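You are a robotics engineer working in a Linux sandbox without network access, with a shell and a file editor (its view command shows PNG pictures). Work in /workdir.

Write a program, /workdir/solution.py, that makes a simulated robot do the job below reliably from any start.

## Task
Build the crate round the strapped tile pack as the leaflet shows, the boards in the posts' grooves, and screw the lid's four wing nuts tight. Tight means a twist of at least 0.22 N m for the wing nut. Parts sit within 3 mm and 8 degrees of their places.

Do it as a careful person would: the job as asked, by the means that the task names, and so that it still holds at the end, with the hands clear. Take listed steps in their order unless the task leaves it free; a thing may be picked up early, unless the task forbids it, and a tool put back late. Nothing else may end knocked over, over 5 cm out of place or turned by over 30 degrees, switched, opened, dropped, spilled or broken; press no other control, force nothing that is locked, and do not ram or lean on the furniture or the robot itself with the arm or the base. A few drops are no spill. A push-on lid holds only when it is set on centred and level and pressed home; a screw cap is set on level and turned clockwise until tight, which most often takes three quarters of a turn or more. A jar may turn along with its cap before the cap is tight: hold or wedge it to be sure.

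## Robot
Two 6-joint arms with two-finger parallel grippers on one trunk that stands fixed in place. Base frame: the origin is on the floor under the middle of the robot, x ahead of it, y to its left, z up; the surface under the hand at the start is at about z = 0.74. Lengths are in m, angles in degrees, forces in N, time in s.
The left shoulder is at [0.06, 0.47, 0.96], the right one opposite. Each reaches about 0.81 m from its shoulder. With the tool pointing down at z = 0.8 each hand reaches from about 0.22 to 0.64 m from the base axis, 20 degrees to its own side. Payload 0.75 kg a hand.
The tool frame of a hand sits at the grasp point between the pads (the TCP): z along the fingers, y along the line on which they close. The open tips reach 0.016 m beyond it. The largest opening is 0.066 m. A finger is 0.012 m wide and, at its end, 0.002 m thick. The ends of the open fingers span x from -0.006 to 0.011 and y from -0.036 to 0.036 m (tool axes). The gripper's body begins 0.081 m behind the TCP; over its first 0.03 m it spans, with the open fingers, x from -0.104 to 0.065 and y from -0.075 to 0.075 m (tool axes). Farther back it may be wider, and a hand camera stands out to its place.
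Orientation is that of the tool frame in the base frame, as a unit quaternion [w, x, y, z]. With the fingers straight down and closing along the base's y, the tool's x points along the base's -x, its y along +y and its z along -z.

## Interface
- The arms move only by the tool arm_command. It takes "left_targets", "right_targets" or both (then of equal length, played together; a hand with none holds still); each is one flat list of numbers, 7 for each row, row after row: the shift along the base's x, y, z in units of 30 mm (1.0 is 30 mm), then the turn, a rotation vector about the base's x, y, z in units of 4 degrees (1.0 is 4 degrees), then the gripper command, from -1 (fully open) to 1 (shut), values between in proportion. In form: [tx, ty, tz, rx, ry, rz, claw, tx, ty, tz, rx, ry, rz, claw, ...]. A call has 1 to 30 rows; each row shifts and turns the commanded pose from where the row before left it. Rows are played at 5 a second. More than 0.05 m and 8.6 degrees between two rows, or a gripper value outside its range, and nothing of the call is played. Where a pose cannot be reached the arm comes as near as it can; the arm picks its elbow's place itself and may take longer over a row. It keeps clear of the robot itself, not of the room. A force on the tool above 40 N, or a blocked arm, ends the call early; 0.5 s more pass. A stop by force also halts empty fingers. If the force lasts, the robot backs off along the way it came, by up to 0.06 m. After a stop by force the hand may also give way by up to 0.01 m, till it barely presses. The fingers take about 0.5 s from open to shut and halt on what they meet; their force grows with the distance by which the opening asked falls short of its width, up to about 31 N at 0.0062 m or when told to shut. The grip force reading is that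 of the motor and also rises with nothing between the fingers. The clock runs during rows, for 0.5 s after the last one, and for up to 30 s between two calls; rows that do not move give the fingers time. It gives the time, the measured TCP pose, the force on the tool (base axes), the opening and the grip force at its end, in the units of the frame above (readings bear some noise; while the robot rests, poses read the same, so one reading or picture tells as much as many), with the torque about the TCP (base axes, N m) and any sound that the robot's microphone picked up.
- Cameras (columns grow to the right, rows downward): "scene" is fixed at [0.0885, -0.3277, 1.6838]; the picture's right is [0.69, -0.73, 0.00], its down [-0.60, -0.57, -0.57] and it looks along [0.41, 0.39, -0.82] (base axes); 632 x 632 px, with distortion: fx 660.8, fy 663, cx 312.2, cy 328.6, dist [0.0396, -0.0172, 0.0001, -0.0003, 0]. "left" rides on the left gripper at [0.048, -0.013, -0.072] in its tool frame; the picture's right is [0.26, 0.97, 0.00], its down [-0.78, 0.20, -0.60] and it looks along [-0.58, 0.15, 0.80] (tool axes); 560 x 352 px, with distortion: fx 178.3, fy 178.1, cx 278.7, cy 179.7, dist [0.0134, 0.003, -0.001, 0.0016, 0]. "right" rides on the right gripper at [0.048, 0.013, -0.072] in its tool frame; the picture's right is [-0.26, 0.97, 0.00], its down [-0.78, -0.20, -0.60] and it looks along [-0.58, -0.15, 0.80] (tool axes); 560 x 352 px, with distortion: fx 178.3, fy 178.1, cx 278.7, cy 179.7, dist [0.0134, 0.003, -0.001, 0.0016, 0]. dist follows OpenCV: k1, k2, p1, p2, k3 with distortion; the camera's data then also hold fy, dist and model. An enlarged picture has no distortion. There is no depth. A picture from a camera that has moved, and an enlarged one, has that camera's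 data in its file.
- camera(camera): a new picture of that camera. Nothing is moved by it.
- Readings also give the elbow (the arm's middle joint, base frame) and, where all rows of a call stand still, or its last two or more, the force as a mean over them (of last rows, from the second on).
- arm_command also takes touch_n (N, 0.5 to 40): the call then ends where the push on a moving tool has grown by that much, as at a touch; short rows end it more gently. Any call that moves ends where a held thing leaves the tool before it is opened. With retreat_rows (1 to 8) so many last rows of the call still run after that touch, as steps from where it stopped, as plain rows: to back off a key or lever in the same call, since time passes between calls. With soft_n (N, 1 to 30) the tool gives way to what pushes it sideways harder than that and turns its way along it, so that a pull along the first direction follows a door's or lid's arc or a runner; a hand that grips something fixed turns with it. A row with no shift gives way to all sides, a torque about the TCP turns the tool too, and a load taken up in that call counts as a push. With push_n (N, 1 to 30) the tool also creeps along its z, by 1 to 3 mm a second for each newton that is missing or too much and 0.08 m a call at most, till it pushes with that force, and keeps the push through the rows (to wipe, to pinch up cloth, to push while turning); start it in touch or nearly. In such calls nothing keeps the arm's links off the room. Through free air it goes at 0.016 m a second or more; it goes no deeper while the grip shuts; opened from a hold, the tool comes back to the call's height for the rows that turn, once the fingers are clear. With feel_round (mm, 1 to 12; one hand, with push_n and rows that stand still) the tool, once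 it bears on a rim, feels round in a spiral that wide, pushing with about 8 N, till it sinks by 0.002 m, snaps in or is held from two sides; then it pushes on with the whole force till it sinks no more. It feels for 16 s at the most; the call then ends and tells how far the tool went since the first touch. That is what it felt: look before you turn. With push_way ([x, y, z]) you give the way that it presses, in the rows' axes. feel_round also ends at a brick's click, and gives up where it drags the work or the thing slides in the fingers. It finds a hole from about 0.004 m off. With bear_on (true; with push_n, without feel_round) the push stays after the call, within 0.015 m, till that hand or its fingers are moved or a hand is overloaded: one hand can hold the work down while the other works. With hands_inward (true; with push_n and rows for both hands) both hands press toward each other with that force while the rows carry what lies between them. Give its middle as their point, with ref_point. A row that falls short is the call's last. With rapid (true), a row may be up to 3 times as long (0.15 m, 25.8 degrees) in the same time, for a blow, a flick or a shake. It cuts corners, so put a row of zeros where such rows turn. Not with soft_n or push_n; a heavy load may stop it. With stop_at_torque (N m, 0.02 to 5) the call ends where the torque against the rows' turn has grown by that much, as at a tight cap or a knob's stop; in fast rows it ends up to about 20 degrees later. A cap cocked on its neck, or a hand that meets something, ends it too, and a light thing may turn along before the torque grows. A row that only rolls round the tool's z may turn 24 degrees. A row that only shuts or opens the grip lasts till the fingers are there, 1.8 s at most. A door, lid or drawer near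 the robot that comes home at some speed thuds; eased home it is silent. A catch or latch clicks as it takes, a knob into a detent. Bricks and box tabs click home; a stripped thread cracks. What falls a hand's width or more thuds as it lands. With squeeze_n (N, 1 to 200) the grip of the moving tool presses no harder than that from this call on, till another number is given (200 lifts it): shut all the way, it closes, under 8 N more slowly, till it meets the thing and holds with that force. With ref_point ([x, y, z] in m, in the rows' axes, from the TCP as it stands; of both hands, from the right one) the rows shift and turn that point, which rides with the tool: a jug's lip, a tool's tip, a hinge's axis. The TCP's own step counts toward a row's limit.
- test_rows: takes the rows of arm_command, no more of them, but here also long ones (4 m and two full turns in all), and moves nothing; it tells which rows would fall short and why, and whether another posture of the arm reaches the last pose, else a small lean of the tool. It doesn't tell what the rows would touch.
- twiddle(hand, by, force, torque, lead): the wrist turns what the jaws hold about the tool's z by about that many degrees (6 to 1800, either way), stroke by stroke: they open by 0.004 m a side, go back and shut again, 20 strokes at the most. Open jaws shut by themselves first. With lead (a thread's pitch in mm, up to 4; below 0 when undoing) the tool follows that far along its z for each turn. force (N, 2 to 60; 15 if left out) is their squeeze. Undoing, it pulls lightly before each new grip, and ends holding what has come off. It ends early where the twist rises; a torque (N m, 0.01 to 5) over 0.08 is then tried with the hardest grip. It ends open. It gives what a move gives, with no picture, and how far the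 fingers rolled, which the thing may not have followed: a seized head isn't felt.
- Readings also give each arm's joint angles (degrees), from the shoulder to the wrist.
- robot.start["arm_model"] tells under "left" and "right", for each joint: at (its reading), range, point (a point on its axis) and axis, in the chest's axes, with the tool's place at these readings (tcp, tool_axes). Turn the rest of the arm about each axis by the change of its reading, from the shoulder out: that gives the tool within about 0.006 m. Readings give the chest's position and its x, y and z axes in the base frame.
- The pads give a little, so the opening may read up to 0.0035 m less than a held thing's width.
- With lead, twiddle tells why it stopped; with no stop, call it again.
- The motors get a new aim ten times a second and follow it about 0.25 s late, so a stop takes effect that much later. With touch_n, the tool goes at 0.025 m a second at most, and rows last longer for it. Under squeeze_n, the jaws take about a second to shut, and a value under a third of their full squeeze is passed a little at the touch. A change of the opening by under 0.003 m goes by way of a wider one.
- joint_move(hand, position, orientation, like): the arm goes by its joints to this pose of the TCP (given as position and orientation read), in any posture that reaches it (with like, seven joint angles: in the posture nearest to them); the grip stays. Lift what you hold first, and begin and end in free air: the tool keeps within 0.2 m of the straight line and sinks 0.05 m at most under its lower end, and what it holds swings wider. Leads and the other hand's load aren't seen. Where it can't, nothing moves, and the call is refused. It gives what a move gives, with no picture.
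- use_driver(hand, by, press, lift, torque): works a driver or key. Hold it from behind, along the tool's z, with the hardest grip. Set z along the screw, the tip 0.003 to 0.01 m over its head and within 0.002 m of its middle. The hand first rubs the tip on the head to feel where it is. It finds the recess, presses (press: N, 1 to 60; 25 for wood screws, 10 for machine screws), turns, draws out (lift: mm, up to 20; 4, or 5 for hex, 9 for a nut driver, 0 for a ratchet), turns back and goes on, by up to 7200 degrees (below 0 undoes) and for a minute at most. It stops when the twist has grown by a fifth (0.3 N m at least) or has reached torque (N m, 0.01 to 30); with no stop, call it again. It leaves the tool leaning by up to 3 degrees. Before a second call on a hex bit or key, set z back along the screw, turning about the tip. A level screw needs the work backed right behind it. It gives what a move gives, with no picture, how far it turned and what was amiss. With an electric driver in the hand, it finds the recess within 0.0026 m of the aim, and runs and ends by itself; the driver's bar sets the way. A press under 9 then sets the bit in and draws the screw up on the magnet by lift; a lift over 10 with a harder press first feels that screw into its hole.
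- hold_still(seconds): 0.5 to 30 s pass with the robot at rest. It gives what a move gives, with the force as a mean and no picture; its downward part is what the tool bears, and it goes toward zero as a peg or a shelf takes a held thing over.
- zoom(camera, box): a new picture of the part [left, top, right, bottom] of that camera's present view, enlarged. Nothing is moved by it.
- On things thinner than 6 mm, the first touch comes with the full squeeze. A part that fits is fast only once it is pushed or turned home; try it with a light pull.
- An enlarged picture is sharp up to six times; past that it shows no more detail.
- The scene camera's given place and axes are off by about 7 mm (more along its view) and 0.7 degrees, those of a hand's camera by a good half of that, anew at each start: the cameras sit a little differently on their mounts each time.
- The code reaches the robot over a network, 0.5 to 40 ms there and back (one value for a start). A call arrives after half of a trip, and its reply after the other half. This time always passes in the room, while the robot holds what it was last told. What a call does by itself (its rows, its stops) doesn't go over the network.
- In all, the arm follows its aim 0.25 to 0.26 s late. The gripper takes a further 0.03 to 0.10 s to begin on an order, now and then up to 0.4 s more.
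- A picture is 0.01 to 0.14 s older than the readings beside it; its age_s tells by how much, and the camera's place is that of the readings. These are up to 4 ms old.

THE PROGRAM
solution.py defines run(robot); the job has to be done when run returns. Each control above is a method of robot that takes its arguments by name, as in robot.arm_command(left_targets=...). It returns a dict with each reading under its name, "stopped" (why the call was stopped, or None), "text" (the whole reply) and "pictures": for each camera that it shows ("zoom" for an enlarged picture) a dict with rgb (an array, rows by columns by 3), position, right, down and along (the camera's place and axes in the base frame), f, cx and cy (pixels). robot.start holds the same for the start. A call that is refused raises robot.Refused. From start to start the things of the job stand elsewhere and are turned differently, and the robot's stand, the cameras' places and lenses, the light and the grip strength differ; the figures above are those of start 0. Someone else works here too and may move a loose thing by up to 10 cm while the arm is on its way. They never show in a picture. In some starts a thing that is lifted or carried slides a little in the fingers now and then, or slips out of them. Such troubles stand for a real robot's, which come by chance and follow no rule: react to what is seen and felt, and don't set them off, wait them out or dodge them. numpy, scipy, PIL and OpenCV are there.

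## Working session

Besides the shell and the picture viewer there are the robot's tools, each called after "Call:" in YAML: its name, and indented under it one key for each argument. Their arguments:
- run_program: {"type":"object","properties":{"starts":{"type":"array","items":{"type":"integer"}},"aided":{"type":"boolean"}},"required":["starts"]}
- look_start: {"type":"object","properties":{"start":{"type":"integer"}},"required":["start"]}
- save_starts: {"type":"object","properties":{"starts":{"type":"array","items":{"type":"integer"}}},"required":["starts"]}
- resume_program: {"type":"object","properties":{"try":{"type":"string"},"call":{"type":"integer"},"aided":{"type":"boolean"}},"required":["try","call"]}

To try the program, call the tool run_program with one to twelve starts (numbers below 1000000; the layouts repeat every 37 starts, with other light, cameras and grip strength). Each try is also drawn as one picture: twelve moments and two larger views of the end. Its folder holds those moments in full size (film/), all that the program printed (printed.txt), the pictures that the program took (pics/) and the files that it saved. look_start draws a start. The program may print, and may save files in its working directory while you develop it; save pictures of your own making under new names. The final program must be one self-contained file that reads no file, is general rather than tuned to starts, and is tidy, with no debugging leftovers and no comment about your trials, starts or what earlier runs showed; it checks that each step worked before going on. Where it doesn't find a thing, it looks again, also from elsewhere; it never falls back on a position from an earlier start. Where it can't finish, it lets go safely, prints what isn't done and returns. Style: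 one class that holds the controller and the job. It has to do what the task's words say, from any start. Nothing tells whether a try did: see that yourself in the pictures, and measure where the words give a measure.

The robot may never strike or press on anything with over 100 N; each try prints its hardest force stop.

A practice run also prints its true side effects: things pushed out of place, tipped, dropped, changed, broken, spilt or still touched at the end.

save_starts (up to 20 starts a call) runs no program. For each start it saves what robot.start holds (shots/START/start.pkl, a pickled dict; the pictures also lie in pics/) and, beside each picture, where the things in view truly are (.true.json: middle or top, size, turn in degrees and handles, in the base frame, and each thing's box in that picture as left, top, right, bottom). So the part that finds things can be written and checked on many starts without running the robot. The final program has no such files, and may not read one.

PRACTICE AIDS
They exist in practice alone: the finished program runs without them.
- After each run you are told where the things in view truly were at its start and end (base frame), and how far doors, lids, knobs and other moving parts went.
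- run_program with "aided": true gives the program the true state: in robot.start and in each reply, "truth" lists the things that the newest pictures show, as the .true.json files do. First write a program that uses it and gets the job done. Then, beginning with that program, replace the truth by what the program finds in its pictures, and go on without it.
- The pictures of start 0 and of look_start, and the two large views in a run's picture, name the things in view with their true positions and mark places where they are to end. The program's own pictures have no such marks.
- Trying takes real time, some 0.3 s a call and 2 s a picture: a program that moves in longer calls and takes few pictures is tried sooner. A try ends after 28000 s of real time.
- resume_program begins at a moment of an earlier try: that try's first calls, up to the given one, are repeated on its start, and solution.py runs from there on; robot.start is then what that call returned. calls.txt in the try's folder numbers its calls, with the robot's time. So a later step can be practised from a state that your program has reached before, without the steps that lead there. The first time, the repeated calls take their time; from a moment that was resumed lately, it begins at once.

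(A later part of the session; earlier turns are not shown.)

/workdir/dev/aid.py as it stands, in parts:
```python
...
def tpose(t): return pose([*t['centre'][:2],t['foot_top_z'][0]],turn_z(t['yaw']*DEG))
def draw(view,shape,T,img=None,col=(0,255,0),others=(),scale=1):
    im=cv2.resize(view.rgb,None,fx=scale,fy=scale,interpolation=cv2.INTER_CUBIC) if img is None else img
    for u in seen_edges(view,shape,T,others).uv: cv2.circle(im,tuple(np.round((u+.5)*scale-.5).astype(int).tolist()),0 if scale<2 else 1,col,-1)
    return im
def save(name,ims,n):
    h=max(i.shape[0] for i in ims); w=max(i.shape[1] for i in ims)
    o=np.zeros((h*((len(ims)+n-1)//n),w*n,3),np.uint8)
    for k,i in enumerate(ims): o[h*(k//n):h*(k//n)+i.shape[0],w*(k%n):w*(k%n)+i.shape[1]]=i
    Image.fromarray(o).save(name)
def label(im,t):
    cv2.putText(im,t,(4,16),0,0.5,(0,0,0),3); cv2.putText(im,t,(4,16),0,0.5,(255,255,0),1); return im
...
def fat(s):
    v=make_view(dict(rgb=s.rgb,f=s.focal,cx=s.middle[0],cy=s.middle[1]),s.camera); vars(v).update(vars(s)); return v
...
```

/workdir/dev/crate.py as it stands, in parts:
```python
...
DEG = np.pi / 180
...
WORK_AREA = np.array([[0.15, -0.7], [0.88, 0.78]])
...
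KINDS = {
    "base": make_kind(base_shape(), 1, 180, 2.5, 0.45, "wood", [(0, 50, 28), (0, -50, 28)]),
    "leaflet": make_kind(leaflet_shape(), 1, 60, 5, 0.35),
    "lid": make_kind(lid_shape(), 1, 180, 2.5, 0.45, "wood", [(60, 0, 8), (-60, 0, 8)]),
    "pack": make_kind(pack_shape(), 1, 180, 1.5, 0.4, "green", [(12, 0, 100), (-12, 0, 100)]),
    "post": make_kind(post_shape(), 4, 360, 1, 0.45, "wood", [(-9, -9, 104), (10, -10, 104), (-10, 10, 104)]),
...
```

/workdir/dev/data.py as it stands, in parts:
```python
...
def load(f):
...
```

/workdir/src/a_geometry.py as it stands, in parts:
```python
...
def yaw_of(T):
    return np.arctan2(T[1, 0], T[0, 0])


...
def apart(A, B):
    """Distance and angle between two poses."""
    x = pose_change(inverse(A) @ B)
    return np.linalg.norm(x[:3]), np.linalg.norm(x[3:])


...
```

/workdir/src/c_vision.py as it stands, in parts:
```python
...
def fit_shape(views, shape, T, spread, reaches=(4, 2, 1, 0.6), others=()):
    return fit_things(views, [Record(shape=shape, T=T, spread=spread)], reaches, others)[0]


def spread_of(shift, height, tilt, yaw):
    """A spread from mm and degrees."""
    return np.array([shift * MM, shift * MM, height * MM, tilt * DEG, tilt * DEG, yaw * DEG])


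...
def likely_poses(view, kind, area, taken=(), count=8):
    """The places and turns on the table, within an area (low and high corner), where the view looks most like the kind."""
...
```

```bash
cd /workdir; cat src/e_control.py src/f_look.py
```

```text
# ---------------------------------------------------------------- the controller and the job

class CrateBuilder:
    """Controls the two arms and builds the crate. Poses are true ones in the base frame, unless named as read.

    A step that goes wrong raises RuntimeError; the job then looks again and takes the step anew.
    """

    def __init__(self, robot):
        self.robot = robot
        self.arms = []
        for hand in HANDS:
            read = reading_pose(robot.start, hand)
            mount = inverse(read) @ picture_pose(robot.start["pictures"][hand])
            self.arms.append(Record(hand=hand, side=np.sign(SHOULDER[hand][1]), stand=pose(SHOULDER[hand]),
                                    offsets=np.zeros(6), stated_mount=mount, mount=mount, aim=read, aim_known=False,
                                    trim=np.zeros(6), claw=-1.0, held=None, grip=None, hold=None))
        self.arms[0].other, self.arms[1].other = self.arms[::-1]
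        self.sightings = []
        self.crate = None
        self.seated = []
        self.loose = []
        self.fixtures = []
        self.note(robot.start)

    # ------------------------------------------------------------ readings and plain motion

    def note(self, reply):
        """Takes in the readings of a reply."""
        for arm in self.arms:
            arm.read = reading_joints(reply, arm.hand)
            arm.gap = reply[arm.hand + "_finger_gap"]
        return reply

    @staticmethod
    def joints(arm):
        return arm.read + arm.offsets

    def tool(self, arm):
        return tool_at(arm.stand, self.joints(arm))

    def send(self, moves, **options):
        """Plays lists of aims, in read poses, for one or both arms, and returns why the robot stopped, if it did."""
        arms = [arm for arm, _ in moves]
        last, steps = [arm.aim for arm in arms], []
        for k in range(max(len(aims) for _, aims in moves)):
            goals = [aims[min(k, len(aims) - 1)] for _, aims in moves]
            distance, angle = np.max([apart(a, b) for a, b in zip(last, goals)], axis=0)
            parts = int(max(distance / 0.049, angle / (8.4 * DEG))) + 1
            steps += [[between(a, b, (i + 1) / parts) for a, b in zip(last, goals)] for i in range(parts)]
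            last = goals
        for first in range(0, len(steps), 30):
            targets = {arm.hand + "_targets": [] for arm in arms}
            for step in steps[first:first + 30]:
                for arm, T in zip(arms, step):
                    turn = rotation_vector(T[:3, :3] @ arm.aim[:3, :3].T)
                    targets[arm.hand + "_targets"] += np.r_[(T - arm.aim)[:3, 3] / 0.03, turn / (4 * DEG), arm.claw].tolist()
                    arm.aim = T
            stopped = self.note(self.robot.arm_command(**targets, **options))["stopped"]
            if stopped:
                self.trace("stopped", stopped)
                for arm in arms:
                    arm.aim, arm.aim_known = self.aim_for(arm, self.joints(arm), 0), False
                return stopped
        return None

    @staticmethod
    def aim_for(arm, q, ways):
        """The aim that brings the joints to q when each comes there the given way."""
        sag, play = sag_and_play(q)
        return tool_at(pose(SHOULDER[arm.hand]), q - arm.offsets + arm.trim + sag + ways * play)

    def renew_aim(self, arm):
        """Sets the robot's aim outright, in free air, so that it is known again."""
        aim = self.aim_for(arm, self.joints(arm), 0)
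        turn = rotation_vector(aim[:3, :3])
        half = np.linalg.norm(turn) / 2
        self.note(self.robot.joint_move(hand=arm.hand, position=aim[:3, 3].tolist(),
                                        orientation=np.r_[np.cos(half), unit(turn) * np.sin(half)].tolist(),
                                        like=np.insert(arm.read * JOINT_SIGNS[arm.hand] / DEG, 2, 0).tolist()))
        arm.aim, arm.aim_known = aim, True

    def follow(self, *paths, learn=0.5, **options):
        """Moves arms along paths of joint angles, with the aim led ahead against friction."""
        moves = []
        for arm, path in paths:
            path = np.vstack([self.joints(arm), path])
            steps = np.diff(path, axis=0)
            ways = np.sign(steps) * (np.abs(steps).sum(0) > 0.05 * DEG)
            for k in range(1, len(ways)):
                ways[k] = np.where(ways[k] == 0, ways[k - 1], ways[k])
            moves.append((arm, [self.aim_for(arm, q, way) for q, way in zip(path, np.vstack([ways[:1], ways]))]))
        stopped = self.send(moves, **options)
        for arm, path in paths:
            if not stopped and arm.aim_known:
                arm.trim += learn * np.clip(path[-1] - self.joints(arm), -2 * DEG, 2 * DEG)
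        return stopped

    def straight_path(self, arm, goal, step=0.025, start=None):
        start = self.tool(arm) if start is None else start
        distance, angle = apart(start, goal)
        count = int(np.ceil(max(distance / step, angle / (6.5 * DEG), 1e-3)))
        return [joints_for(arm.stand, between(start, goal, (k + 1) / count)) for k in range(count)]

    @staticmethod
    def joint_path(arm, start, goal, step):
        poses = [tool_at(arm.stand, q) for q in np.linspace(start, goal, 9)]
        distance, angle = np.max([apart(a, b) for a, b in zip(poses, poses[1:])], axis=0) * 8
        return list(np.linspace(start, goal, int(np.ceil(max(distance, angle * 0.32) / step)) + 1)[1:])

    def sink(self, arm, depth, step=0.004, **options):
        """Lowers the aim by shifts alone, which keeps the joints' friction as it is."""
        count = int(np.ceil(abs(depth) / step + 1e-6))
        return self.send([(arm, [raised(arm.aim, -depth * (k + 1) / count) for k in range(count)])], **options)

    def lower_to(self, arm, height, point=(0, 0, 0)):
        """Sinks until the tool's point is at that height, or is held up."""
        for _ in range(3):
            depth = apply(self.tool(arm), point)[2] - height
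            if depth < 0.8 * MM or self.sink(arm, depth * 0.9):
                break

    def come_over(self, arm, goal, point=(0, 0, 0), tolerance=0.6 * MM, tries=10):
        """Comes down on the goal in free air, the same way each time, until the tool's point is on its plumb line."""
        target, top = apply(goal, point), raised(goal, 0.014)
        self.follow((arm, self.straight_path(arm, top) + self.straight_path(arm, raised(goal, 0.005), 0.004, top)))
        side = turn_z(self.joints(arm)[0])[:, 1]
        aim = arm.aim
        for _ in range(tries):
            if self.send([(arm, [pose((side * out + UP * up) * MM) @ aim for out, up in ((5, 11), (-1, 8), (-1, 4), (0, 0))])]):
                return False
            now = self.tool(arm)
            error, turn = target - apply(now, point), rotation_vector(goal[:3, :3] @ now[:3, :3].T)
            self.trace("over", error, turn)
            level = np.linalg.norm(turn) < 0.2 * DEG + 12 * tolerance
            if level and np.hypot(*error[:2]) < tolerance and abs(error[2]) < 2 * MM + tolerance:
                return True
            turned = pose(aim[:3, 3], rotation(turn * (not level) * 0.8) @ aim[:3, :3])
            aim = pose(error * [0.85, 0.85, 0.6] + apply(aim, point) - apply(turned, point)) @ turned
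        return False

    def set_gap(self, arm, gap, **options):
        arm.claw = float(np.clip(1 - 2 * gap / 0.066, -1, 1))
        return self.send([(arm, [arm.aim])], **options)

    # ------------------------------------------------------------ moving among the things on the table

    def things(self, *left_out):
        """All that is known to stand on the table, but for the given things and those in a hand."""
        built = [Record(shape=part.shape, T=self.crate @ part.seat) for part in self.seated]
        base = [] if self.crate is None else [Record(shape=BASE, T=self.crate)]
        gone = [*left_out, *(arm.held for arm in self.arms)]
        return base + built + self.fixtures + [part for part in self.loose if not any(part is other for other in gone)]

    @staticmethod
    def reach(arm, T):
        q = joints_for(arm.stand, T)
        return q if within_reach(q) else None

    @staticmethod
    def load_points(arm):
        return None if arm.held is None else apply(arm.grip, arm.held.shape.points)

    def lifted(self, arm, q, height):
        """Joint angles that have the tool that much higher: straight up while that is in reach, then by the shoulder."""
        T = tool_at(arm.stand, q)
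        for straight in np.linspace(height, 0, 7):
            higher = self.reach(arm, raised(T, straight)) if straight else q.copy()
            if higher is not None:
                higher[1] -= (height - straight) / max(np.hypot(*(T - arm.stand)[:2, 3]), 0.2)
                return higher

    def rise(self, arm):
        """Goes straight up until the hand and its load are well above all that stands near."""
        points = arm_points(arm.stand, self.joints(arm), arm.gap, self.load_points(arm))
        height = rise_to_clear(height_map(self.things(), WIDE), points)
        if height > 0:
            self.follow((arm, [self.lifted(arm, self.joints(arm), h) for h in np.linspace(0, height + 0.004, int(height / 0.012) + 3)[1:]]),
                        learn=0)

    def route(self, arm, end, heights):
        """Joint angles by way of which the arm gets to the end above the things and past the other arm, or None."""
        start, load = self.joints(arm), self.load_points(arm)
        others = arm_balls(arm.other.stand, self.joints(arm.other))
        ends = [arm_points(arm.stand, q, arm.gap, load) for q in (start, end)]
        allowed = max(0, *(rise_to_clear(heights, points) for points in ends)) + 3 * MM
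        for level in (0, *np.arange(0.85, 1.1, 0.03)):
            corners = [start, *(self.lifted(arm, q, max(0, level - p[:, 2].min())) for q, p in zip((start, end), ends)), end]
            path = [q for a, b in zip(corners, corners[1:]) for q in self.joint_path(arm, a, b, 0.014)]
            if all(rise_to_clear(heights, arm_points(arm.stand, q, arm.gap, load)) < allowed
                   and room_between(arm_balls(arm.stand, q), others) > 0.01 for q in path):
                return corners
        return None

    def travel(self, arm, goal):
        """Takes the tool to a goal in free air."""
        self.rise(arm)
        if not arm.aim_known:
            self.renew_aim(arm)
        end, heights = joints_for(arm.stand, goal), height_map(self.things(), WIDE)
        corners = self.route(arm, end, heights)
        if corners is None and not self.parked(arm.other):
            self.park(arm.other)
            corners = self.route(arm, end, heights)
        if corners is None:
            raise RuntimeError("no free way for the %s arm" % arm.hand)
        step = 0.04 if arm.held is None else 0.028
        legs = [self.joint_path(arm, a, b, step) for a, b in zip(corners, corners[1:])]
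        path = [q for leg in legs if leg for q in leg + leg[-1:]]
        if path and self.follow((arm, path)):
            raise RuntimeError("the %s arm was stopped on its way" % arm.hand)

    @staticmethod
    def parking_pose(arm):
        return pointing([0.3, 0.5 * arm.side, 1.08], 7 * DEG * arm.side, 0)

    def parked(self, arm):
        return apart(self.tool(arm), self.parking_pose(arm))[0] < 0.05

    def park(self, arm):
        if not self.parked(arm):
            self.travel(arm, self.parking_pose(arm))

    # ------------------------------------------------------------ cameras and calibration

    def camera(self, arm):
        return self.tool(arm) @ arm.mount

    def screens(self):
        """The grippers, which hide parts of every picture."""
        return [Record(shape=gripper_shape(round(arm.gap / MM)), T=self.tool(arm)) for arm in self.arms]

    def snap(self, arm, points, margin=0.01, most=4.0, doubt=None):
        """A picture that covers the points, enlarged up to so many times, from an arm's camera or else the scene camera."""
        name = arm.hand if arm else "scene"
        lens = self.robot.start["pictures"][name]
        camera = self.camera(arm) if arm else picture_pose(lens)
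        size, local = np.array(lens["rgb"].shape[1::-1]), apply(inverse(camera), points)
        depth = np.maximum(local[:, 2:], 0.02)
        low = np.clip(((local[:, :2] - margin) / depth).min(0) * lens["f"] + [lens["cx"], lens["cy"]], 0, size)
        high = np.clip(((local[:, :2] + margin) / depth).max(0) * lens["f"] + [lens["cx"], lens["cy"]], 0, size)
        half = size * np.clip(((high - low) / size).max(), 1 / most, 1) / 2
        middle = np.clip((low + high) / 2, half, size - half)
        box = [int(v) for v in np.round(np.r_[middle - half, middle + half])]
        return make_view(self.robot.zoom(camera=name, box=box)["pictures"]["zoom"], camera, self.screens(), doubt)

    @staticmethod
    def viewpoint(arm, eye, target, roll=0.0, off_axis=12 * DEG):
        """Tool pose that has the camera at the eye and the target in the part of its picture above the fingers."""
        way = unit(np.asarray(target, float) - eye)
        outward = np.asarray(eye)[:2] - arm.stand[:2, 3]
        level = turn_z(np.arctan2(outward[1], outward[0]) + np.pi / 2)[:, 0]
        side = unit(level - way * (level @ way))
        R = np.array([np.cross(side, way), side, way]).T @ turn_z(roll) @ turn_y(off_axis)
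        return pose(eye - R @ arm.mount[:3, 3], R)

    def look_down(self, arm, place, radius, height=0.38, swing=0.0):
        """A picture of a round patch of the table, from as nearly above it as the arm reaches, or from one side."""
        target = np.r_[place[:2], TABLE + 0.03]
        outward = unit((target - arm.stand[:3, 3]) * [1, 1, 0])
        for back in np.arange(0, 0.6, 0.02):
            eye = target + UP * height - back * outward + swing * np.cross(UP, outward)
            goal = self.viewpoint(arm, eye, target, off_axis=9 * DEG)
            q = self.reach(arm, goal)
            if q is not None and q[2] > 42 * DEG and abs(goal[1, 3]) < 0.56:
                self.travel(arm, goal)
                return self.snap(arm, target + radius * np.array([turn_z(k * np.pi / 4)[0] for k in range(8)]), 0)
        return None

    def scan_for_base(self):
        """Finds the base roughly, with the scene camera or else with those of the hands."""
        area, kind = np.array([[0.2, -0.35], [0.8, 0.35]]), KINDS["base"]
        fits = find_parts([self.snap(None, box_corners((0.17, -0.3, TABLE), (0.75, 0.3, 0.8)))], kind, 1, area, slack=3)
        for x, y, arm in itertools.product((0.48, 0.36, 0.6), (0.04, -0.08, 0.16), self.arms):
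            if not fits:
                fits = find_parts([self.look_down(arm, (x, y), 0.24, 0.42)], kind, 1, area, slack=6)
        if not fits:
            raise RuntimeError("the crate's base is not to be seen")
        self.crate = on_table(*fits[0].T[:2, 3], yaw_of(fits[0].T))

    def sight_base(self, arm, margin):
        """Finds the base in a picture of the hand's camera and keeps the sighting for the calibration."""
        view = self.snap(arm, apply(self.crate, BASE.corners), margin, 6)
        radius = int(view.focal * 1.5 * margin / np.linalg.norm((view.camera - self.crate)[:3, 3])) + 5
        fits = [fit_shape([view], BASE, T, spread_of(20, 20, 6, 6), (9, 5, 2.5, 1.2, 0.6))
                for T in slid_poses(view, BASE, self.crate, radius)]
        best = max(fits, key=lambda fit: fit.score, default=None)
        self.trace("sight", view, best)
        if best is None or best.score < 0.48 or best.count < 300:
            return False
        doubt = np.linalg.inv(best.information) * 4 + np.diag(spread_of(0.2, 0.2, 0.04, 0.04)) ** 2
        self.sightings.append(Record(arm=arm, read=arm.read, M=inverse(view.camera) @ best.T,
                                     weight=np.linalg.cholesky(np.linalg.inv(doubt)).T))
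        return True

    def calibrate(self):
        """Fits each arm's joint offsets, camera mount and stand, and the base's place, to the sightings of the base.

        Returns how far each sighting is from agreeing, in its own standard deviations.
        """
        middle = pose(BASE.centre)
        own_spread = np.r_[np.full(6, 2.5 * DEG), spread_of(3, 6, 0.35, 0.35), spread_of(3, 2, 0.35, 0.01)]
        spread = np.r_[own_spread, own_spread, 0.05, 0.05, 0.2]

        def settings(x, arm):
            own = x[:18] if arm is self.arms[0] else x[18:36]
            return own[:6], arm.stated_mount @ small_pose(own[6:12]), pose(SHOULDER[arm.hand]) @ small_pose(own[12:])

        def base_at(x):
            return self.crate @ pose([*x[36:38], 0], turn_z(x[38]))

        def misfit(x):
            errors, T = [], base_at(x) @ middle
            for sighting in self.sightings:
                offsets, mount, stand = settings(x, sighting.arm)
                seen = tool_at(stand, sighting.read + offsets) @ mount @ sighting.M @ middle
                errors.append(sighting.weight @ pose_change(inverse(seen) @ T))
            return np.array(errors)

        x = np.zeros(len(spread))
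        for round_ in range(6):
            errors = misfit(x)
            trust = 1 / np.sqrt(1 + (errors ** 2).sum(1, keepdims=True) / 30) if round_ > 1 else 1
            J = np.array([((misfit(x + step) - errors) * trust).ravel() for step in np.eye(len(x)) * 1e-6]).T / 1e-6
            x -= np.linalg.solve(J.T @ J + np.diag(spread ** -2), J.T @ (errors * trust).ravel() + x / spread ** 2)
        errors = np.linalg.norm(misfit(x), axis=1)
        for arm in self.arms:
            arm.offsets, arm.mount, arm.stand = settings(x, arm)
        self.crate = base_at(x)
        return errors

    def learn_arms(self):
        """Looks at the base from many postures of each arm, to learn where its camera and fingers truly are."""
        postures = [(0, 0.36, 1.17, 0), (-22, 0.3, 1.22, 35), (-20, 0.45, 1.1, 75), (0, 0.24, 1.08, 30), (22, 0.32, 1.2, -20),
                    (18, 0.44, 1.09, -70), (0, 0.41, 1.21, -45), (0, 0.46, 1.08, 5), (-28, 0.38, 1.08, -15), (26, 0.38, 1.07, 40)]
        self.sightings = []
        for arm in self.arms:
            found = 0
            for swing, radius, height, roll in postures:
                way = self.crate[:2, 3] - arm.stand[:2, 3]
                eye = np.r_[arm.stand[:2, 3] + radius * turn_z(arm.side * swing * DEG)[:2, :2] @ unit(way), height]
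                goal = self.viewpoint(arm, eye, self.crate[:3, 3] + 0.05 * UP, arm.side * roll * DEG, 18 * DEG)
                if self.reach(arm, goal) is not None:
                    self.travel(arm, goal)
                    if self.sight_base(arm, 0.05 if found < 2 else 0.02):
                        found += 1
                        errors = self.calibrate()
            self.park(arm)
            self.trace("calibrated", arm, found, errors)
            if found < 5 or np.sort(errors)[-2] > 8:
                raise RuntimeError("the %s arm's sightings of the base do not agree" % arm.hand)

    # ------------------------------------------------------------ finding the parts

    def missing(self, name):
        return KINDS[name].number - sum(part.kind == name for part in self.loose + self.seated)

    def take_stock(self, views, area=WORK_AREA):
        """Adds the parts that are missing and that the views show."""
        for name in HOLDS:
            if self.missing(name):
                for fit in find_parts(views, KINDS[name], self.missing(name), area, self.things()):
                    self.loose.append(Record(kind=name, shape=fit.shape, T=levelled(fit.T, KINDS[name].foot), score=fit.score))
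                    if KINDS[name].foot:
                        self.fixtures.append(Record(shape=RACK, T=levelled(fit.T)))

    def survey(self):
        """Looks the table over until all parts are found."""
        leaflet = find_parts([self.snap(None, box_corners((0.55, -0.35, TABLE), (1.0, 0.45, 1.0)))], KINDS["leaflet"], 1,
                             np.array([[0.45, -0.4], [1.0, 0.45]]), slack=3)
        self.fixtures = [Record(shape=fit.shape, T=levelled(fit.T)) for fit in leaflet]
        views = []
        for arm in self.arms:
            for x, y in ((0.3, 0.1), (0.5, 0.08), (0.68, 0.14), (0.7, 0.46), (0.5, 0.42), (0.3, 0.44)):
                views.append(self.look_down(arm, (x, y * arm.side), 0.15))
            self.park(arm)
        self.trace("survey", views)
        self.take_stock(views)

    def trace(self, *what):
        pass
```

```bash
cd /workdir; cat solution.py dev/aid.py dev/exp.py dev/lay.py; cat src/build.sh
```

```text
import sys; sys.path.insert(0,'/workdir/dev')
from exp import *
class Dev(CrateBuilder):
    out={}; sc=[]
    def trace(c,tag,*a):
        if tag=='sight': c.sc.append(round(float(a[1].score),2) if a[1] else 0)
        if tag=='calibrated': print(a[0].hand,a[1],'err max %.1f'%a[2].max(),c.sc); c.sc=[]
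        if tag=='survey': c.out['survey']=[slim(v) for v in a[0]]
        if tag=='stopped': print(a)
def run(robot):
    c=Dev(robot)
    for arm in c.arms: c.park(arm)
    c.scan_for_base(); c.learn_arms(); t=time.process_time(); c.survey(); print('cpu %.0f'%(time.process_time()-t))
    report(c,robot.start['truth'])
    c.out.update(truth=robot.start['truth'],base=c.crate,loose=c.loose,fixtures=c.fixtures,arms=c.arms)
    pickle.dump(c.out,open('data.pkl','wb'))
import pickle,time,numpy as np,cv2
from crate import *
from PIL import Image
np.set_printoptions(precision=2,suppress=True,linewidth=200)
def tpose(t): return pose([*t['centre'][:2],t['foot_top_z'][0]],turn_z(t['yaw']*DEG))
def draw(view,shape,T,img=None,col=(0,255,0),others=(),scale=1):
    im=cv2.resize(view.rgb,None,fx=scale,fy=scale,interpolation=cv2.INTER_CUBIC) if img is None else img
    for u in seen_edges(view,shape,T,others).uv: cv2.circle(im,tuple(np.round((u+.5)*scale-.5).astype(int).tolist()),0 if scale<2 else 1,col,-1)
    return im
def save(name,ims,n):
    h=max(i.shape[0] for i in ims); w=max(i.shape[1] for i in ims)
    o=np.zeros((h*((len(ims)+n-1)//n),w*n,3),np.uint8)
    for k,i in enumerate(ims): o[h*(k//n):h*(k//n)+i.shape[0],w*(k%n):w*(k%n)+i.shape[1]]=i
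    Image.fromarray(o).save(name)
def label(im,t):
    cv2.putText(im,t,(4,16),0,0.5,(0,0,0),3); cv2.putText(im,t,(4,16),0,0.5,(255,255,0),1); return im
def slim(v): return Record(**{k:x for k,x in vars(v).items() if k not in('lab','gx','gy')})
def fat(s):
    v=make_view(dict(rgb=s.rgb,f=s.focal,cx=s.middle[0],cy=s.middle[1]),s.camera); vars(v).update(vars(s)); return v
def rect(view,T,u0,u1,v0,v1,s=4,grid=10,ax=(0,1),at=0):
    """plane of frame T spanned by axes ax, third coordinate = at (mm)"""
    U,V=np.meshgrid(np.arange(u0,u1,1/s),np.arange(v1,v0,-1/s)); P=np.full(U.shape+(3,),float(at)); P[...,ax[0]]=U; P[...,ax[1]]=V
    uv=pixels(view,apply(inverse(view.camera)@T,P*MM)).astype(np.float32)
    im=cv2.remap(view.rgb,uv,None,cv2.INTER_CUBIC)
    if grid:
        for u in range(int(np.ceil(u0/grid))*grid,int(u1),grid):
            for v in range(int(np.ceil(v0/grid))*grid,int(v1),grid):
                cv2.circle(im,(int((u-u0)*s),int((v1-v)*s)),2 if u==0 or v==0 else 1,(0,255,0) if u%50 and v%50 else (0,255,255),-1)
            if u%(2*grid)==0: cv2.putText(im,str(u),(int((u-u0)*s)-8,12),0,0.35,(255,255,0))
        for v in range(int(np.ceil(v0/grid))*grid,int(v1),grid):
            if v%(2*grid)==0: cv2.putText(im,str(v),(0,int((v1-v)*s)+4),0,0.35,(255,255,0))
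    return im
SHAPES={k:v.shape for k,v in KINDS.items()}; SHAPES['rack']=RACK
from aid import *
NAMES={'crate base':'base','strapped tile pack':'pack','grooved post':'post','long side board':'long board','short side board':'short board','crate lid':'lid','wing nut':'nut'}
def report(c,truth):
    for t in truth:
        k=NAMES[t['name']]; T=tpose(t); c2=[p.T for p in c.loose if p.kind==k] if k!='base' else [c.crate]
        if not c2: print(k,'NONE'); continue
        P=min(c2,key=lambda P:apart(P,T)[0]); e=(P-T)[:2,3]/MM; a=wrapped(yaw_of(P)-yaw_of(T),KINDS[k].period)/DEG
        if np.hypot(*e)>9 or abs(a)>3 or k=='base': print(k,'err',e,'%.1f'%a)
    print('missing',{k:c.missing(k) for k in HOLDS if c.missing(k)},'fixtures',len(c.fixtures),'least',{k:round(float(min([p.score for p in c.loose if p.kind==k],default=0)),2) for k in HOLDS})
import json,glob,numpy as np,cv2,pickle
from kin import *
def layout(s):
    th=[]
    for f in sorted(glob.glob(f'/workdir/shots/{s}/pics/*.true.json')):
        for t in json.load(open(f))['things']:
            if not any(u['name']==t['name'] and np.hypot(*(np.array(u['centre'])-t['centre'])[:2])<0.004 for u in th): th.append(t)
    return th
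if __name__=='__main__':
    from vis import save
    ims=[]
    S=380
    for s in range(37):
        im=np.full((300,500,3),255,np.uint8)
        P=lambda p:(int(260-p[1]*S+20),int(330-p[0]*S))
        for h in SH:
            cv2.circle(im,P(SH[h]),int(0.575*S),(180,180,255),1); cv2.circle(im,P(SH[h]),int(0.53*S),(220,220,255),1)
        for t in layout(s):
            c=np.array(t['centre']); R=rz(D(t['yaw'])); a,b=t['size'][:2]
            pts=np.array([P(c+R@[i*a/2,j*b/2,0]) for i,j in[(1,1),(1,-1),(-1,-1),(-1,1)]])
            col={'crate base':(200,120,0),'strapped tile pack':(0,150,0),'grooved post':(150,0,0),'crate lid':(200,0,200)}.get(t['name'],(0,0,0))
            cv2.polylines(im,[pts],True,col,1)
            if t['name']=='crate base':
                for i in(-1,1):
                    for j in(-1,1): cv2.circle(im,P(c+R@[i*.075,j*.055,0]),2,col,-1)
        cv2.putText(im,str(s),(5,20),0,0.7,(0,0,0),2); cv2.rectangle(im,(0,0),(499,299),(0,0,0))
        ims.append(im)
    save('lay0.png',ims[:20],4); save('lay1.png',ims[20:],4)
cd /workdir/src; cat [a-z]_*.py > ../dev/crate.py
```

View /workdir/start0/pics/000_scene.png

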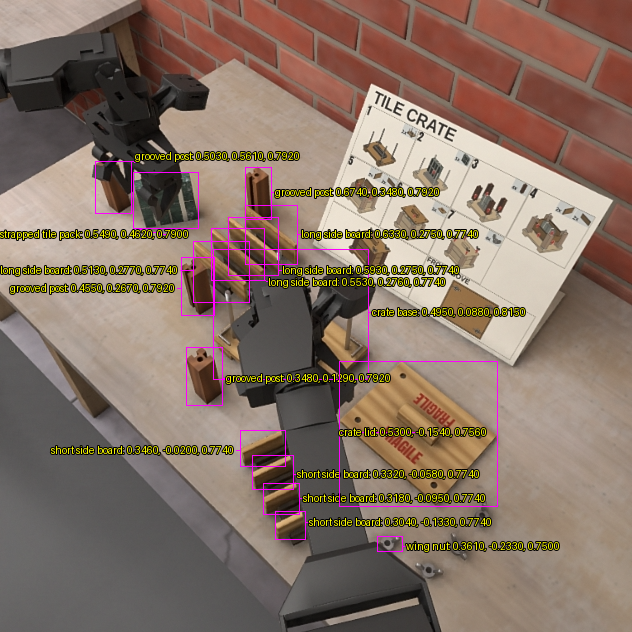

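View /workdir/dev/lay0.png

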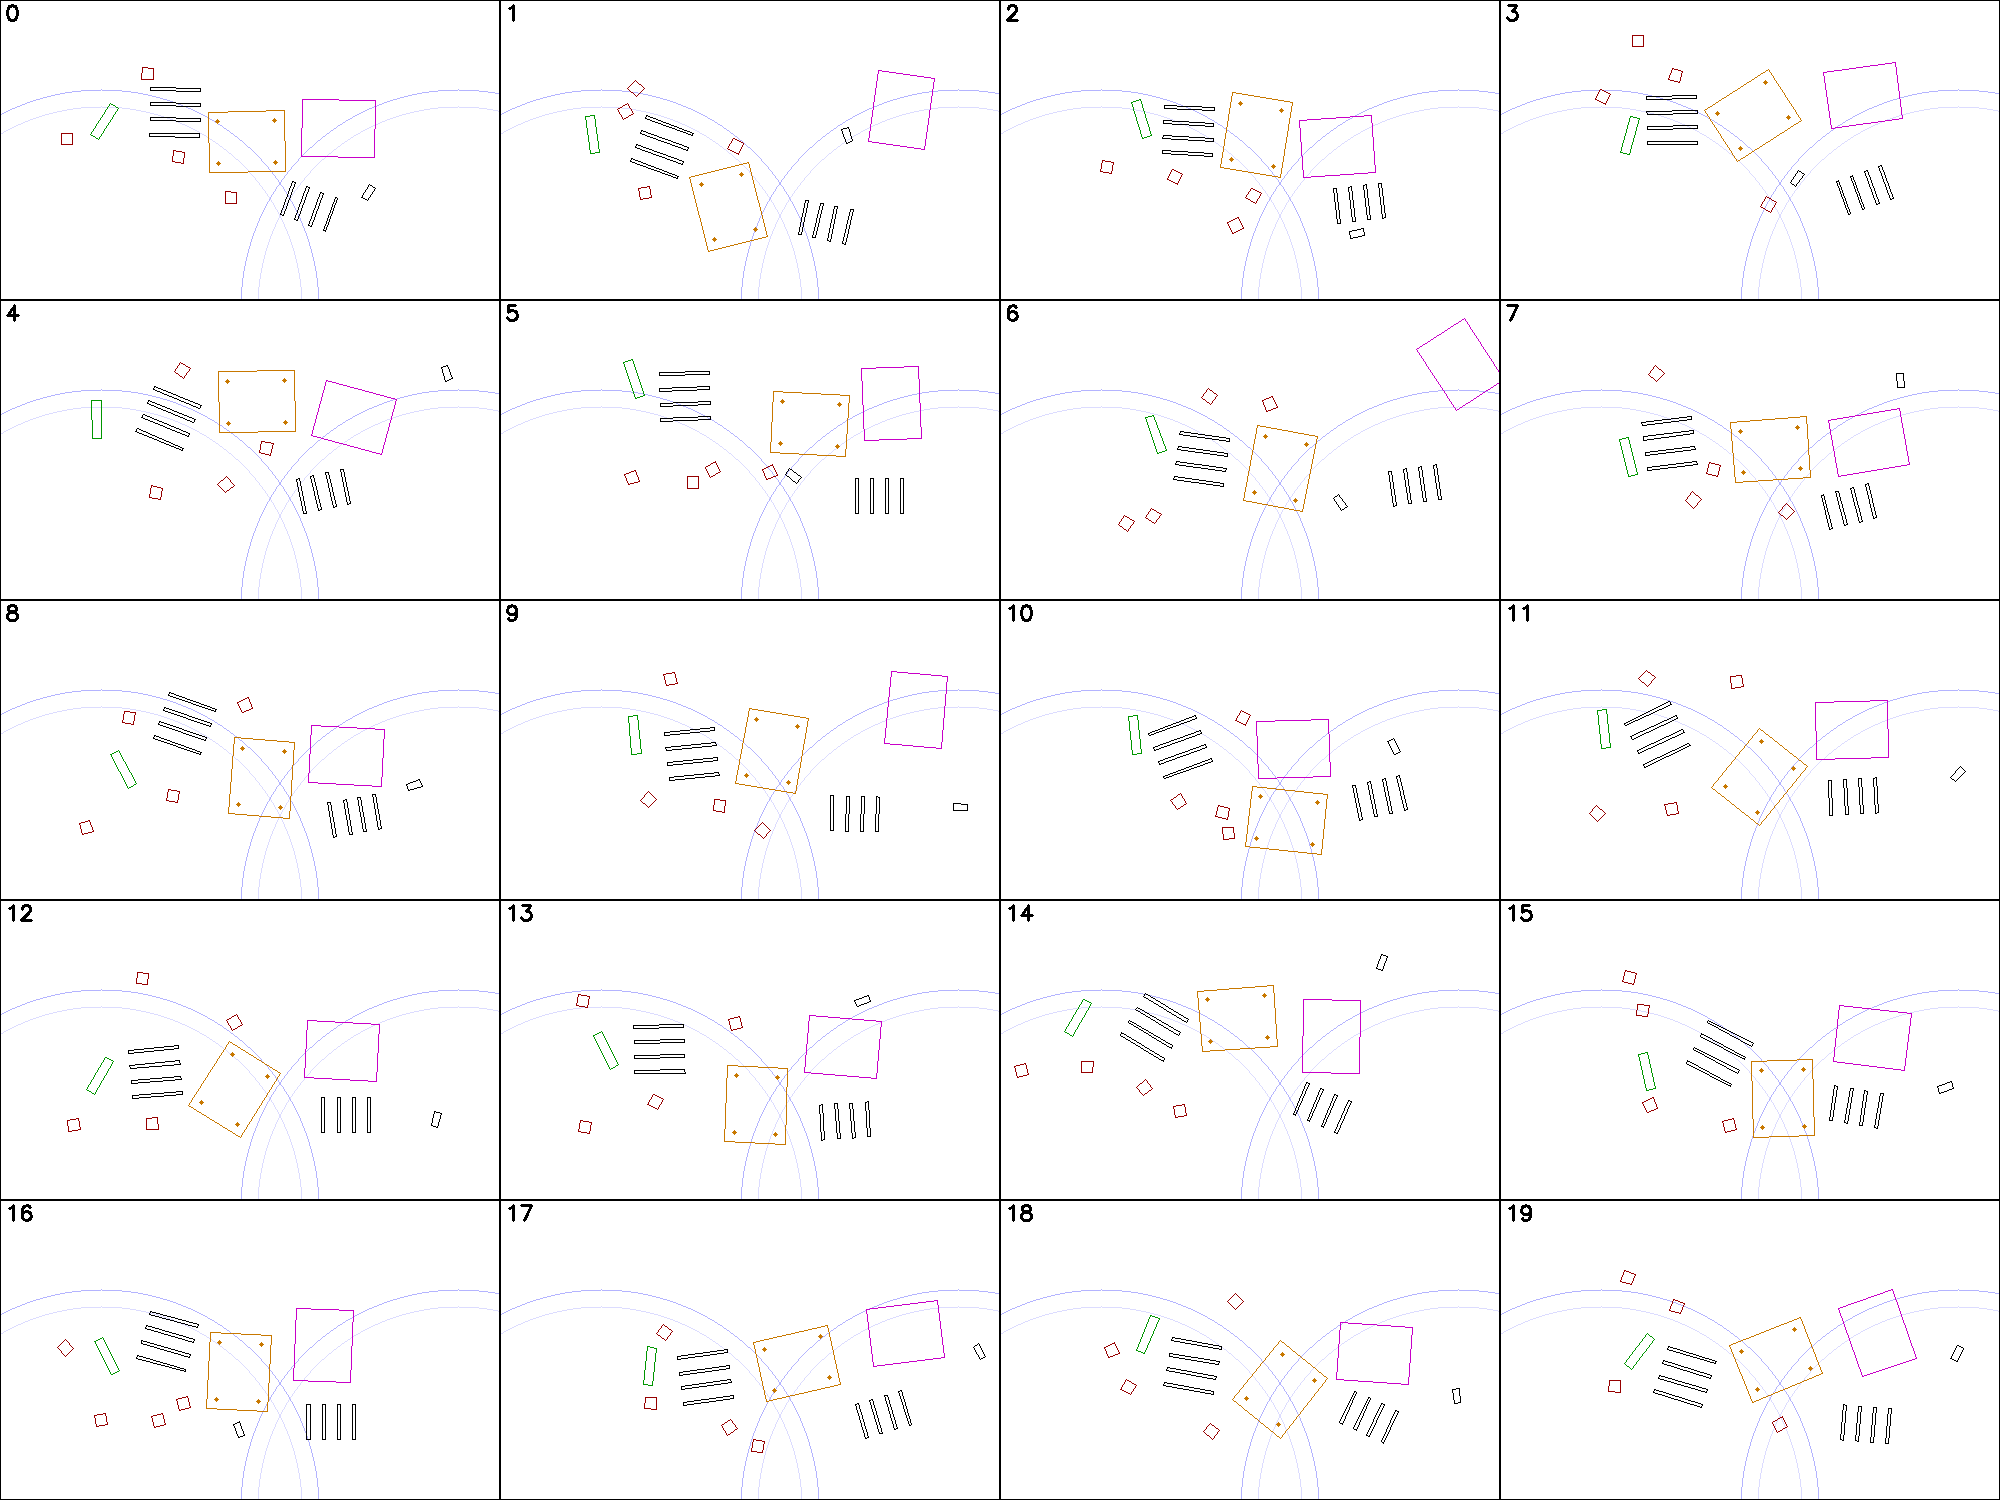

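View /workdir/dev/lay1.png

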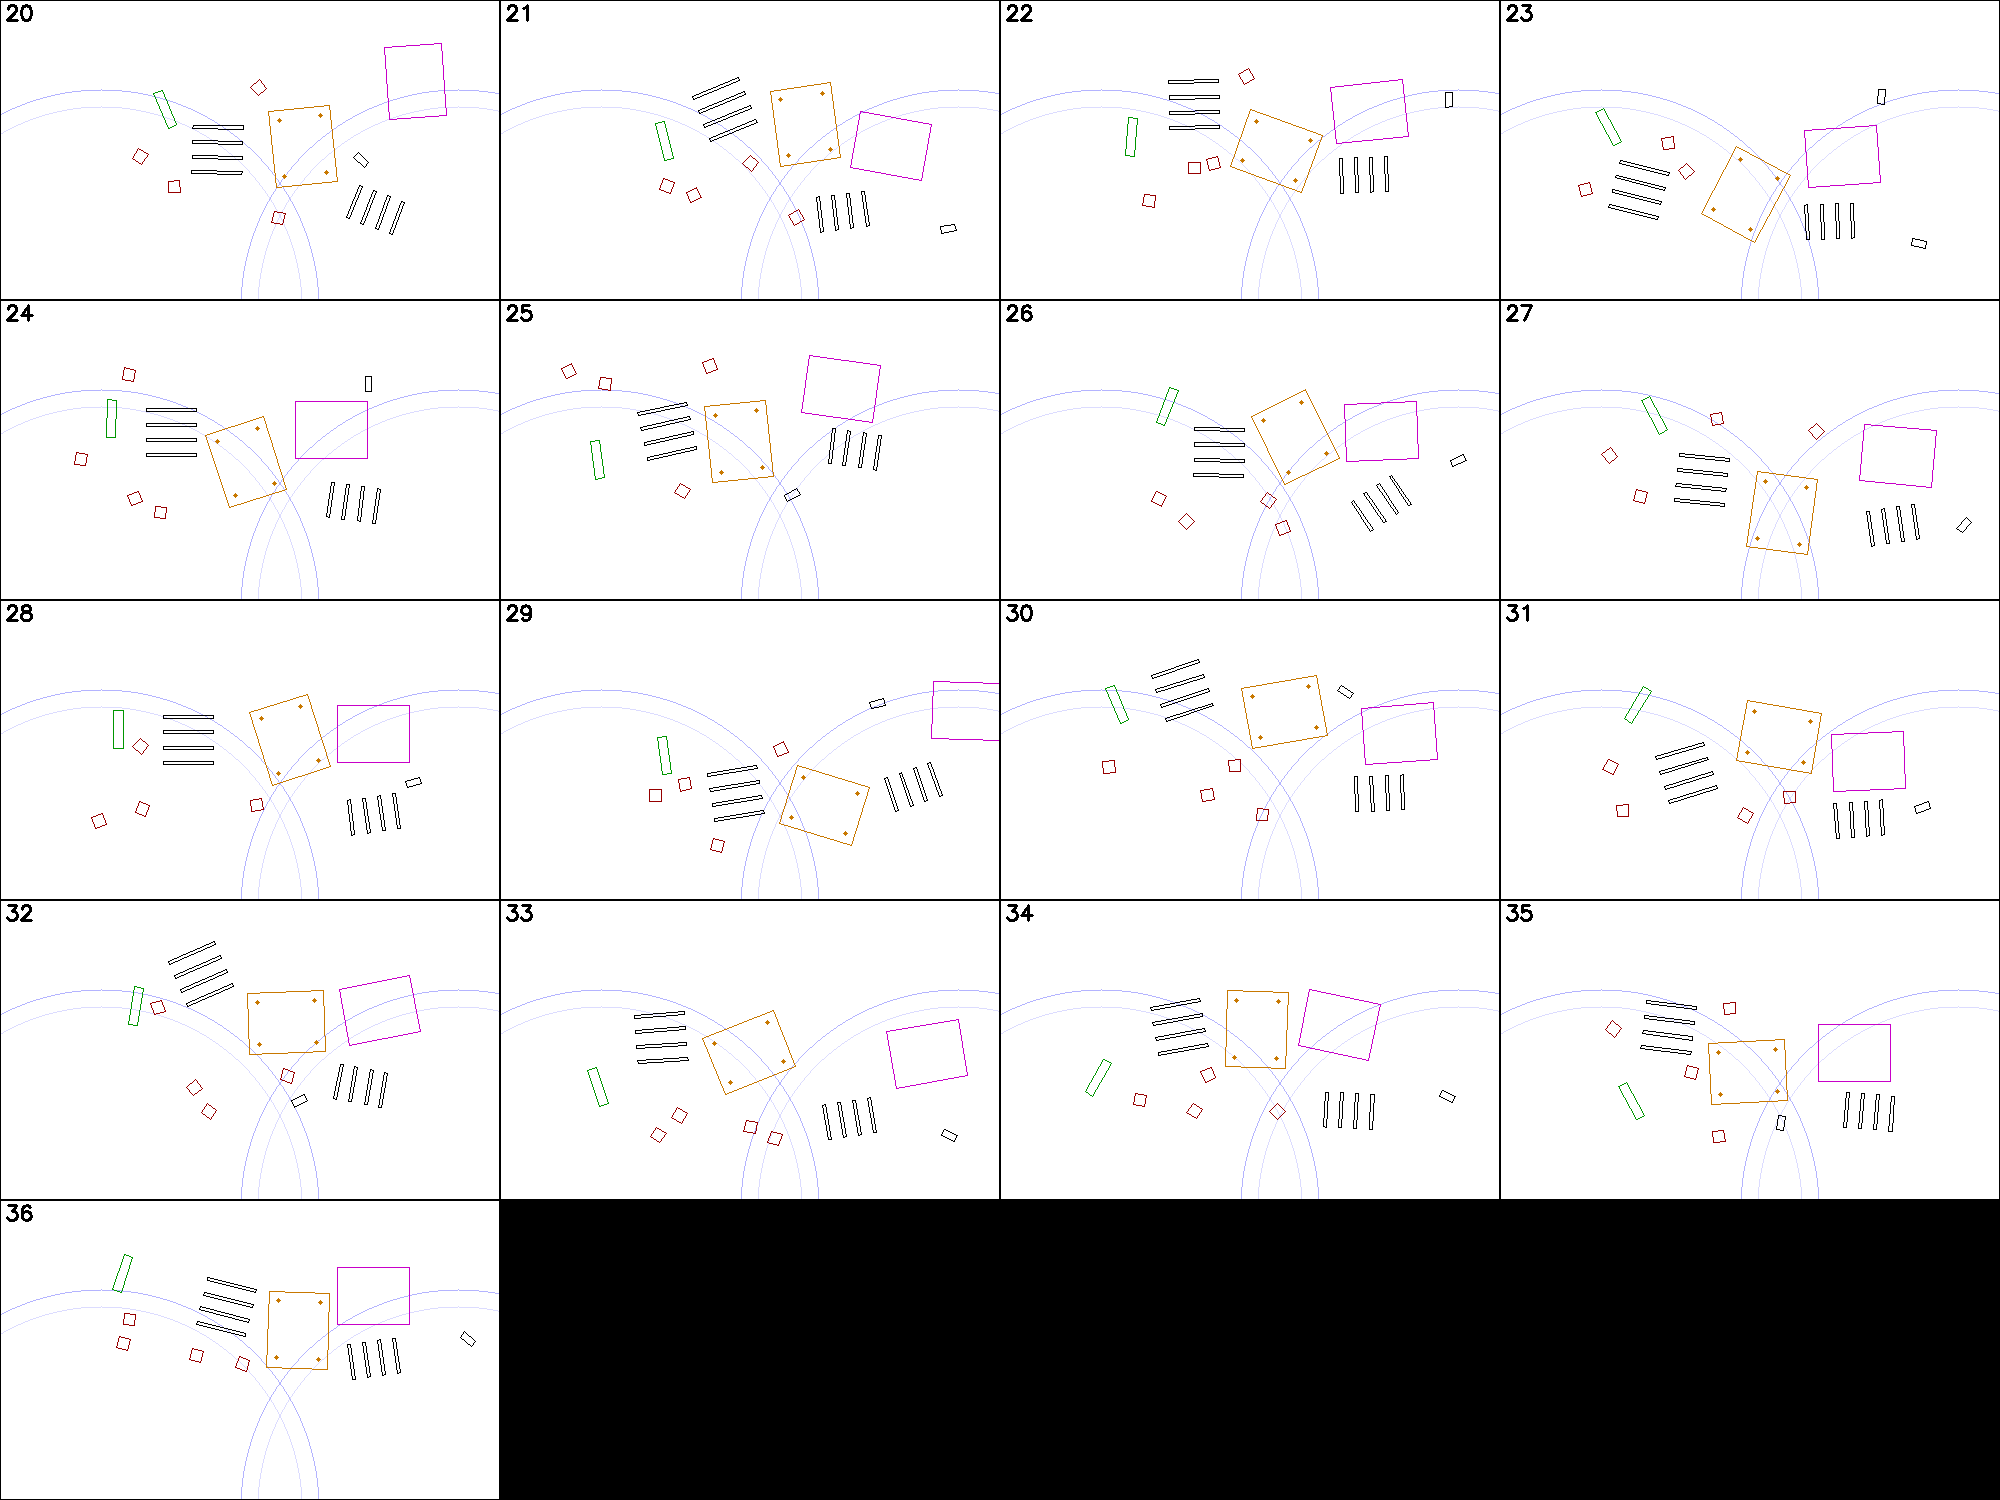

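```bash
cd /workdir/dev; sh ../src/build.sh; cat > d1.py <<'E'
from exp import *
d=pickle.load(open('../runs/015_start10/data.pkl','rb'))
V=[fat(v) for v in d['survey']]
ims=[]
for k,v in enumerate(V[:6]):
    im=v.rgb.copy()
    for p in d['loose']: draw(v,p.shape,p.T,im)
    ims.append(label(im,str(k)))
save('a.png',ims,3)
kind=KINDS['long board']
for t in d['truth']:
    if t['name']=='long side board':
        T=tpose(t)
        others=[p for p in d['loose'] if apart(p.T,T)[0]>0.02]+d['fixtures']
        f=fit_shape(V,kind.shape,T,spread_of(8,1.5,.4,8),(6,4,2,1,.6),others)
        print(T[:3,3]*1000,(f.T-T)[:3,3]*1000,'%.2f'%f.score,f.count,[ '%.2f/%d'%(g.score,g.count) for g in [fit_shape([v],kind.shape,f.T,spread_of(8,1.5,.4,8),(2,1,.6),others) for v in V[:6]]])
for k,v in enumerate(V[:6]):
    print(k,[np.r_[T[:2,3]*1000,yaw_of(T)/DEG].round().tolist() for T in likely_poses(v,kind,WORK_AREA,[],10)])
E
python d1.py
```

```text
[424. 242. 748.] [ 1.68 -0.52 -0.27] 0.51 605 ['0.61/227', '0.62/56', '0.00/0', '0.00/0', '0.29/68', '0.59/190']
[462. 256. 748.] [ 1.56 -0.96 -0.78] 0.59 603 ['0.75/169', '0.60/134', '0.00/0', '0.00/0', '0.65/230', '0.00/0']
[499. 269. 748.] [ 2.09 -0.41 -1.9 ] 0.70 460 ['0.76/98', '0.71/120', '0.00/0', '0.00/0', '0.72/240', '0.00/0']
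[537. 282. 748.] [ 2.26  0.43 -1.3 ] 0.67 418 ['0.74/30', '0.63/101', '0.66/20', '0.00/0', '0.71/263', '0.00/0']
0 [[293.0, 81.0, -4.0], [223.0, 18.0, 84.0], [223.0, 29.0, 84.0], [218.0, -26.0, 84.0], [277.0, -10.0, 82.0], [272.0, -31.0, 76.0], [220.0, -8.0, 84.0], [353.0, 76.0, -10.0], [379.0, 70.0, -10.0], [277.0, 24.0, -87.0]]
1 [[375.0, 5.0, 84.0], [466.0, 76.0, 1.0], [529.0, -23.0, -90.0], [529.0, 8.0, -90.0], [406.0, -28.0, -87.0], [438.0, 73.0, 4.0], [406.0, 5.0, -90.0], [503.0, 76.0, 1.0], [471.0, -88.0, 1.0], [526.0, 42.0, -87.0]]
2 [[653.0, -57.0, -43.0], [541.0, 67.0, -87.0], [681.0, -83.0, -43.0], [603.0, 101.0, 65.0], [681.0, 130.0, -12.0], [681.0, -73.0, -32.0]]
3 [[719.0, 626.0, -1.0]]
4 [[539.0, 283.0, -71.0], [500.0, 270.0, -71.0], [464.0, 270.0, -65.0]]
5 [[418.0, 262.0, -68.0]]
```

View /workdir/dev/a.png

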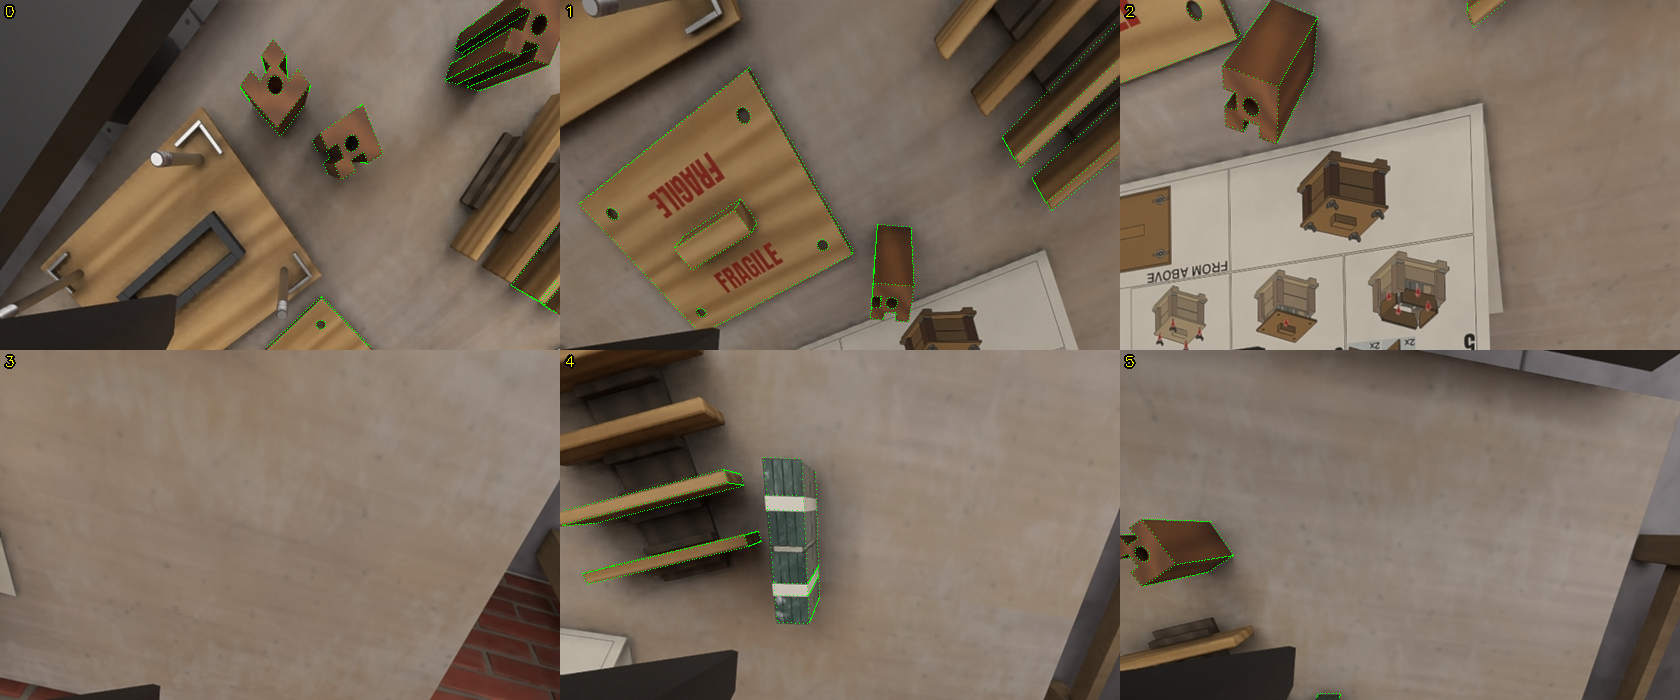

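```bash
cd /workdir; head -5 runs/015_start10/calls.txt | cut -c1-200; tail -3 runs/015_start10/calls.txt | cut -c1-200; ls runs/015_start10 | head -20; cat runs/015_start10/printed.txt
```

```text
1 0.8 s joint_move
2 4.7 s arm_command
3 5.5 s joint_move
4 8.4 s arm_command
5 8.5 s zoom
72 115.3 s arm_command
73 115.4 s zoom
74 116.9 s arm_command
calls.txt
data.pkl
film
film.png
pics
printed.txt
solution.py
left 10 err max 2.2 [0.62, 0.6, 0.65, 0.64, 0.7, 0.66, 0.68, 0.63, 0.58, 0.64]
right 10 err max 2.3 [0.69, 0.67, 0.7, 0.76, 0.79, 0.77, 0.72, 0.62, 0.63, 0.79]
cpu 26
base err [ 1.62 -0.47] 0.5
long board err [76.82 26.44] 0.0
long board err [38.82 12.44] 0.0
missing {'long board': 2} fixtures 7 least {'pack': 0.6, 'post': 0.66, 'long board': 0.65, 'short board': 0.49, 'lid': 0.74, 'nut': 0.43}
```

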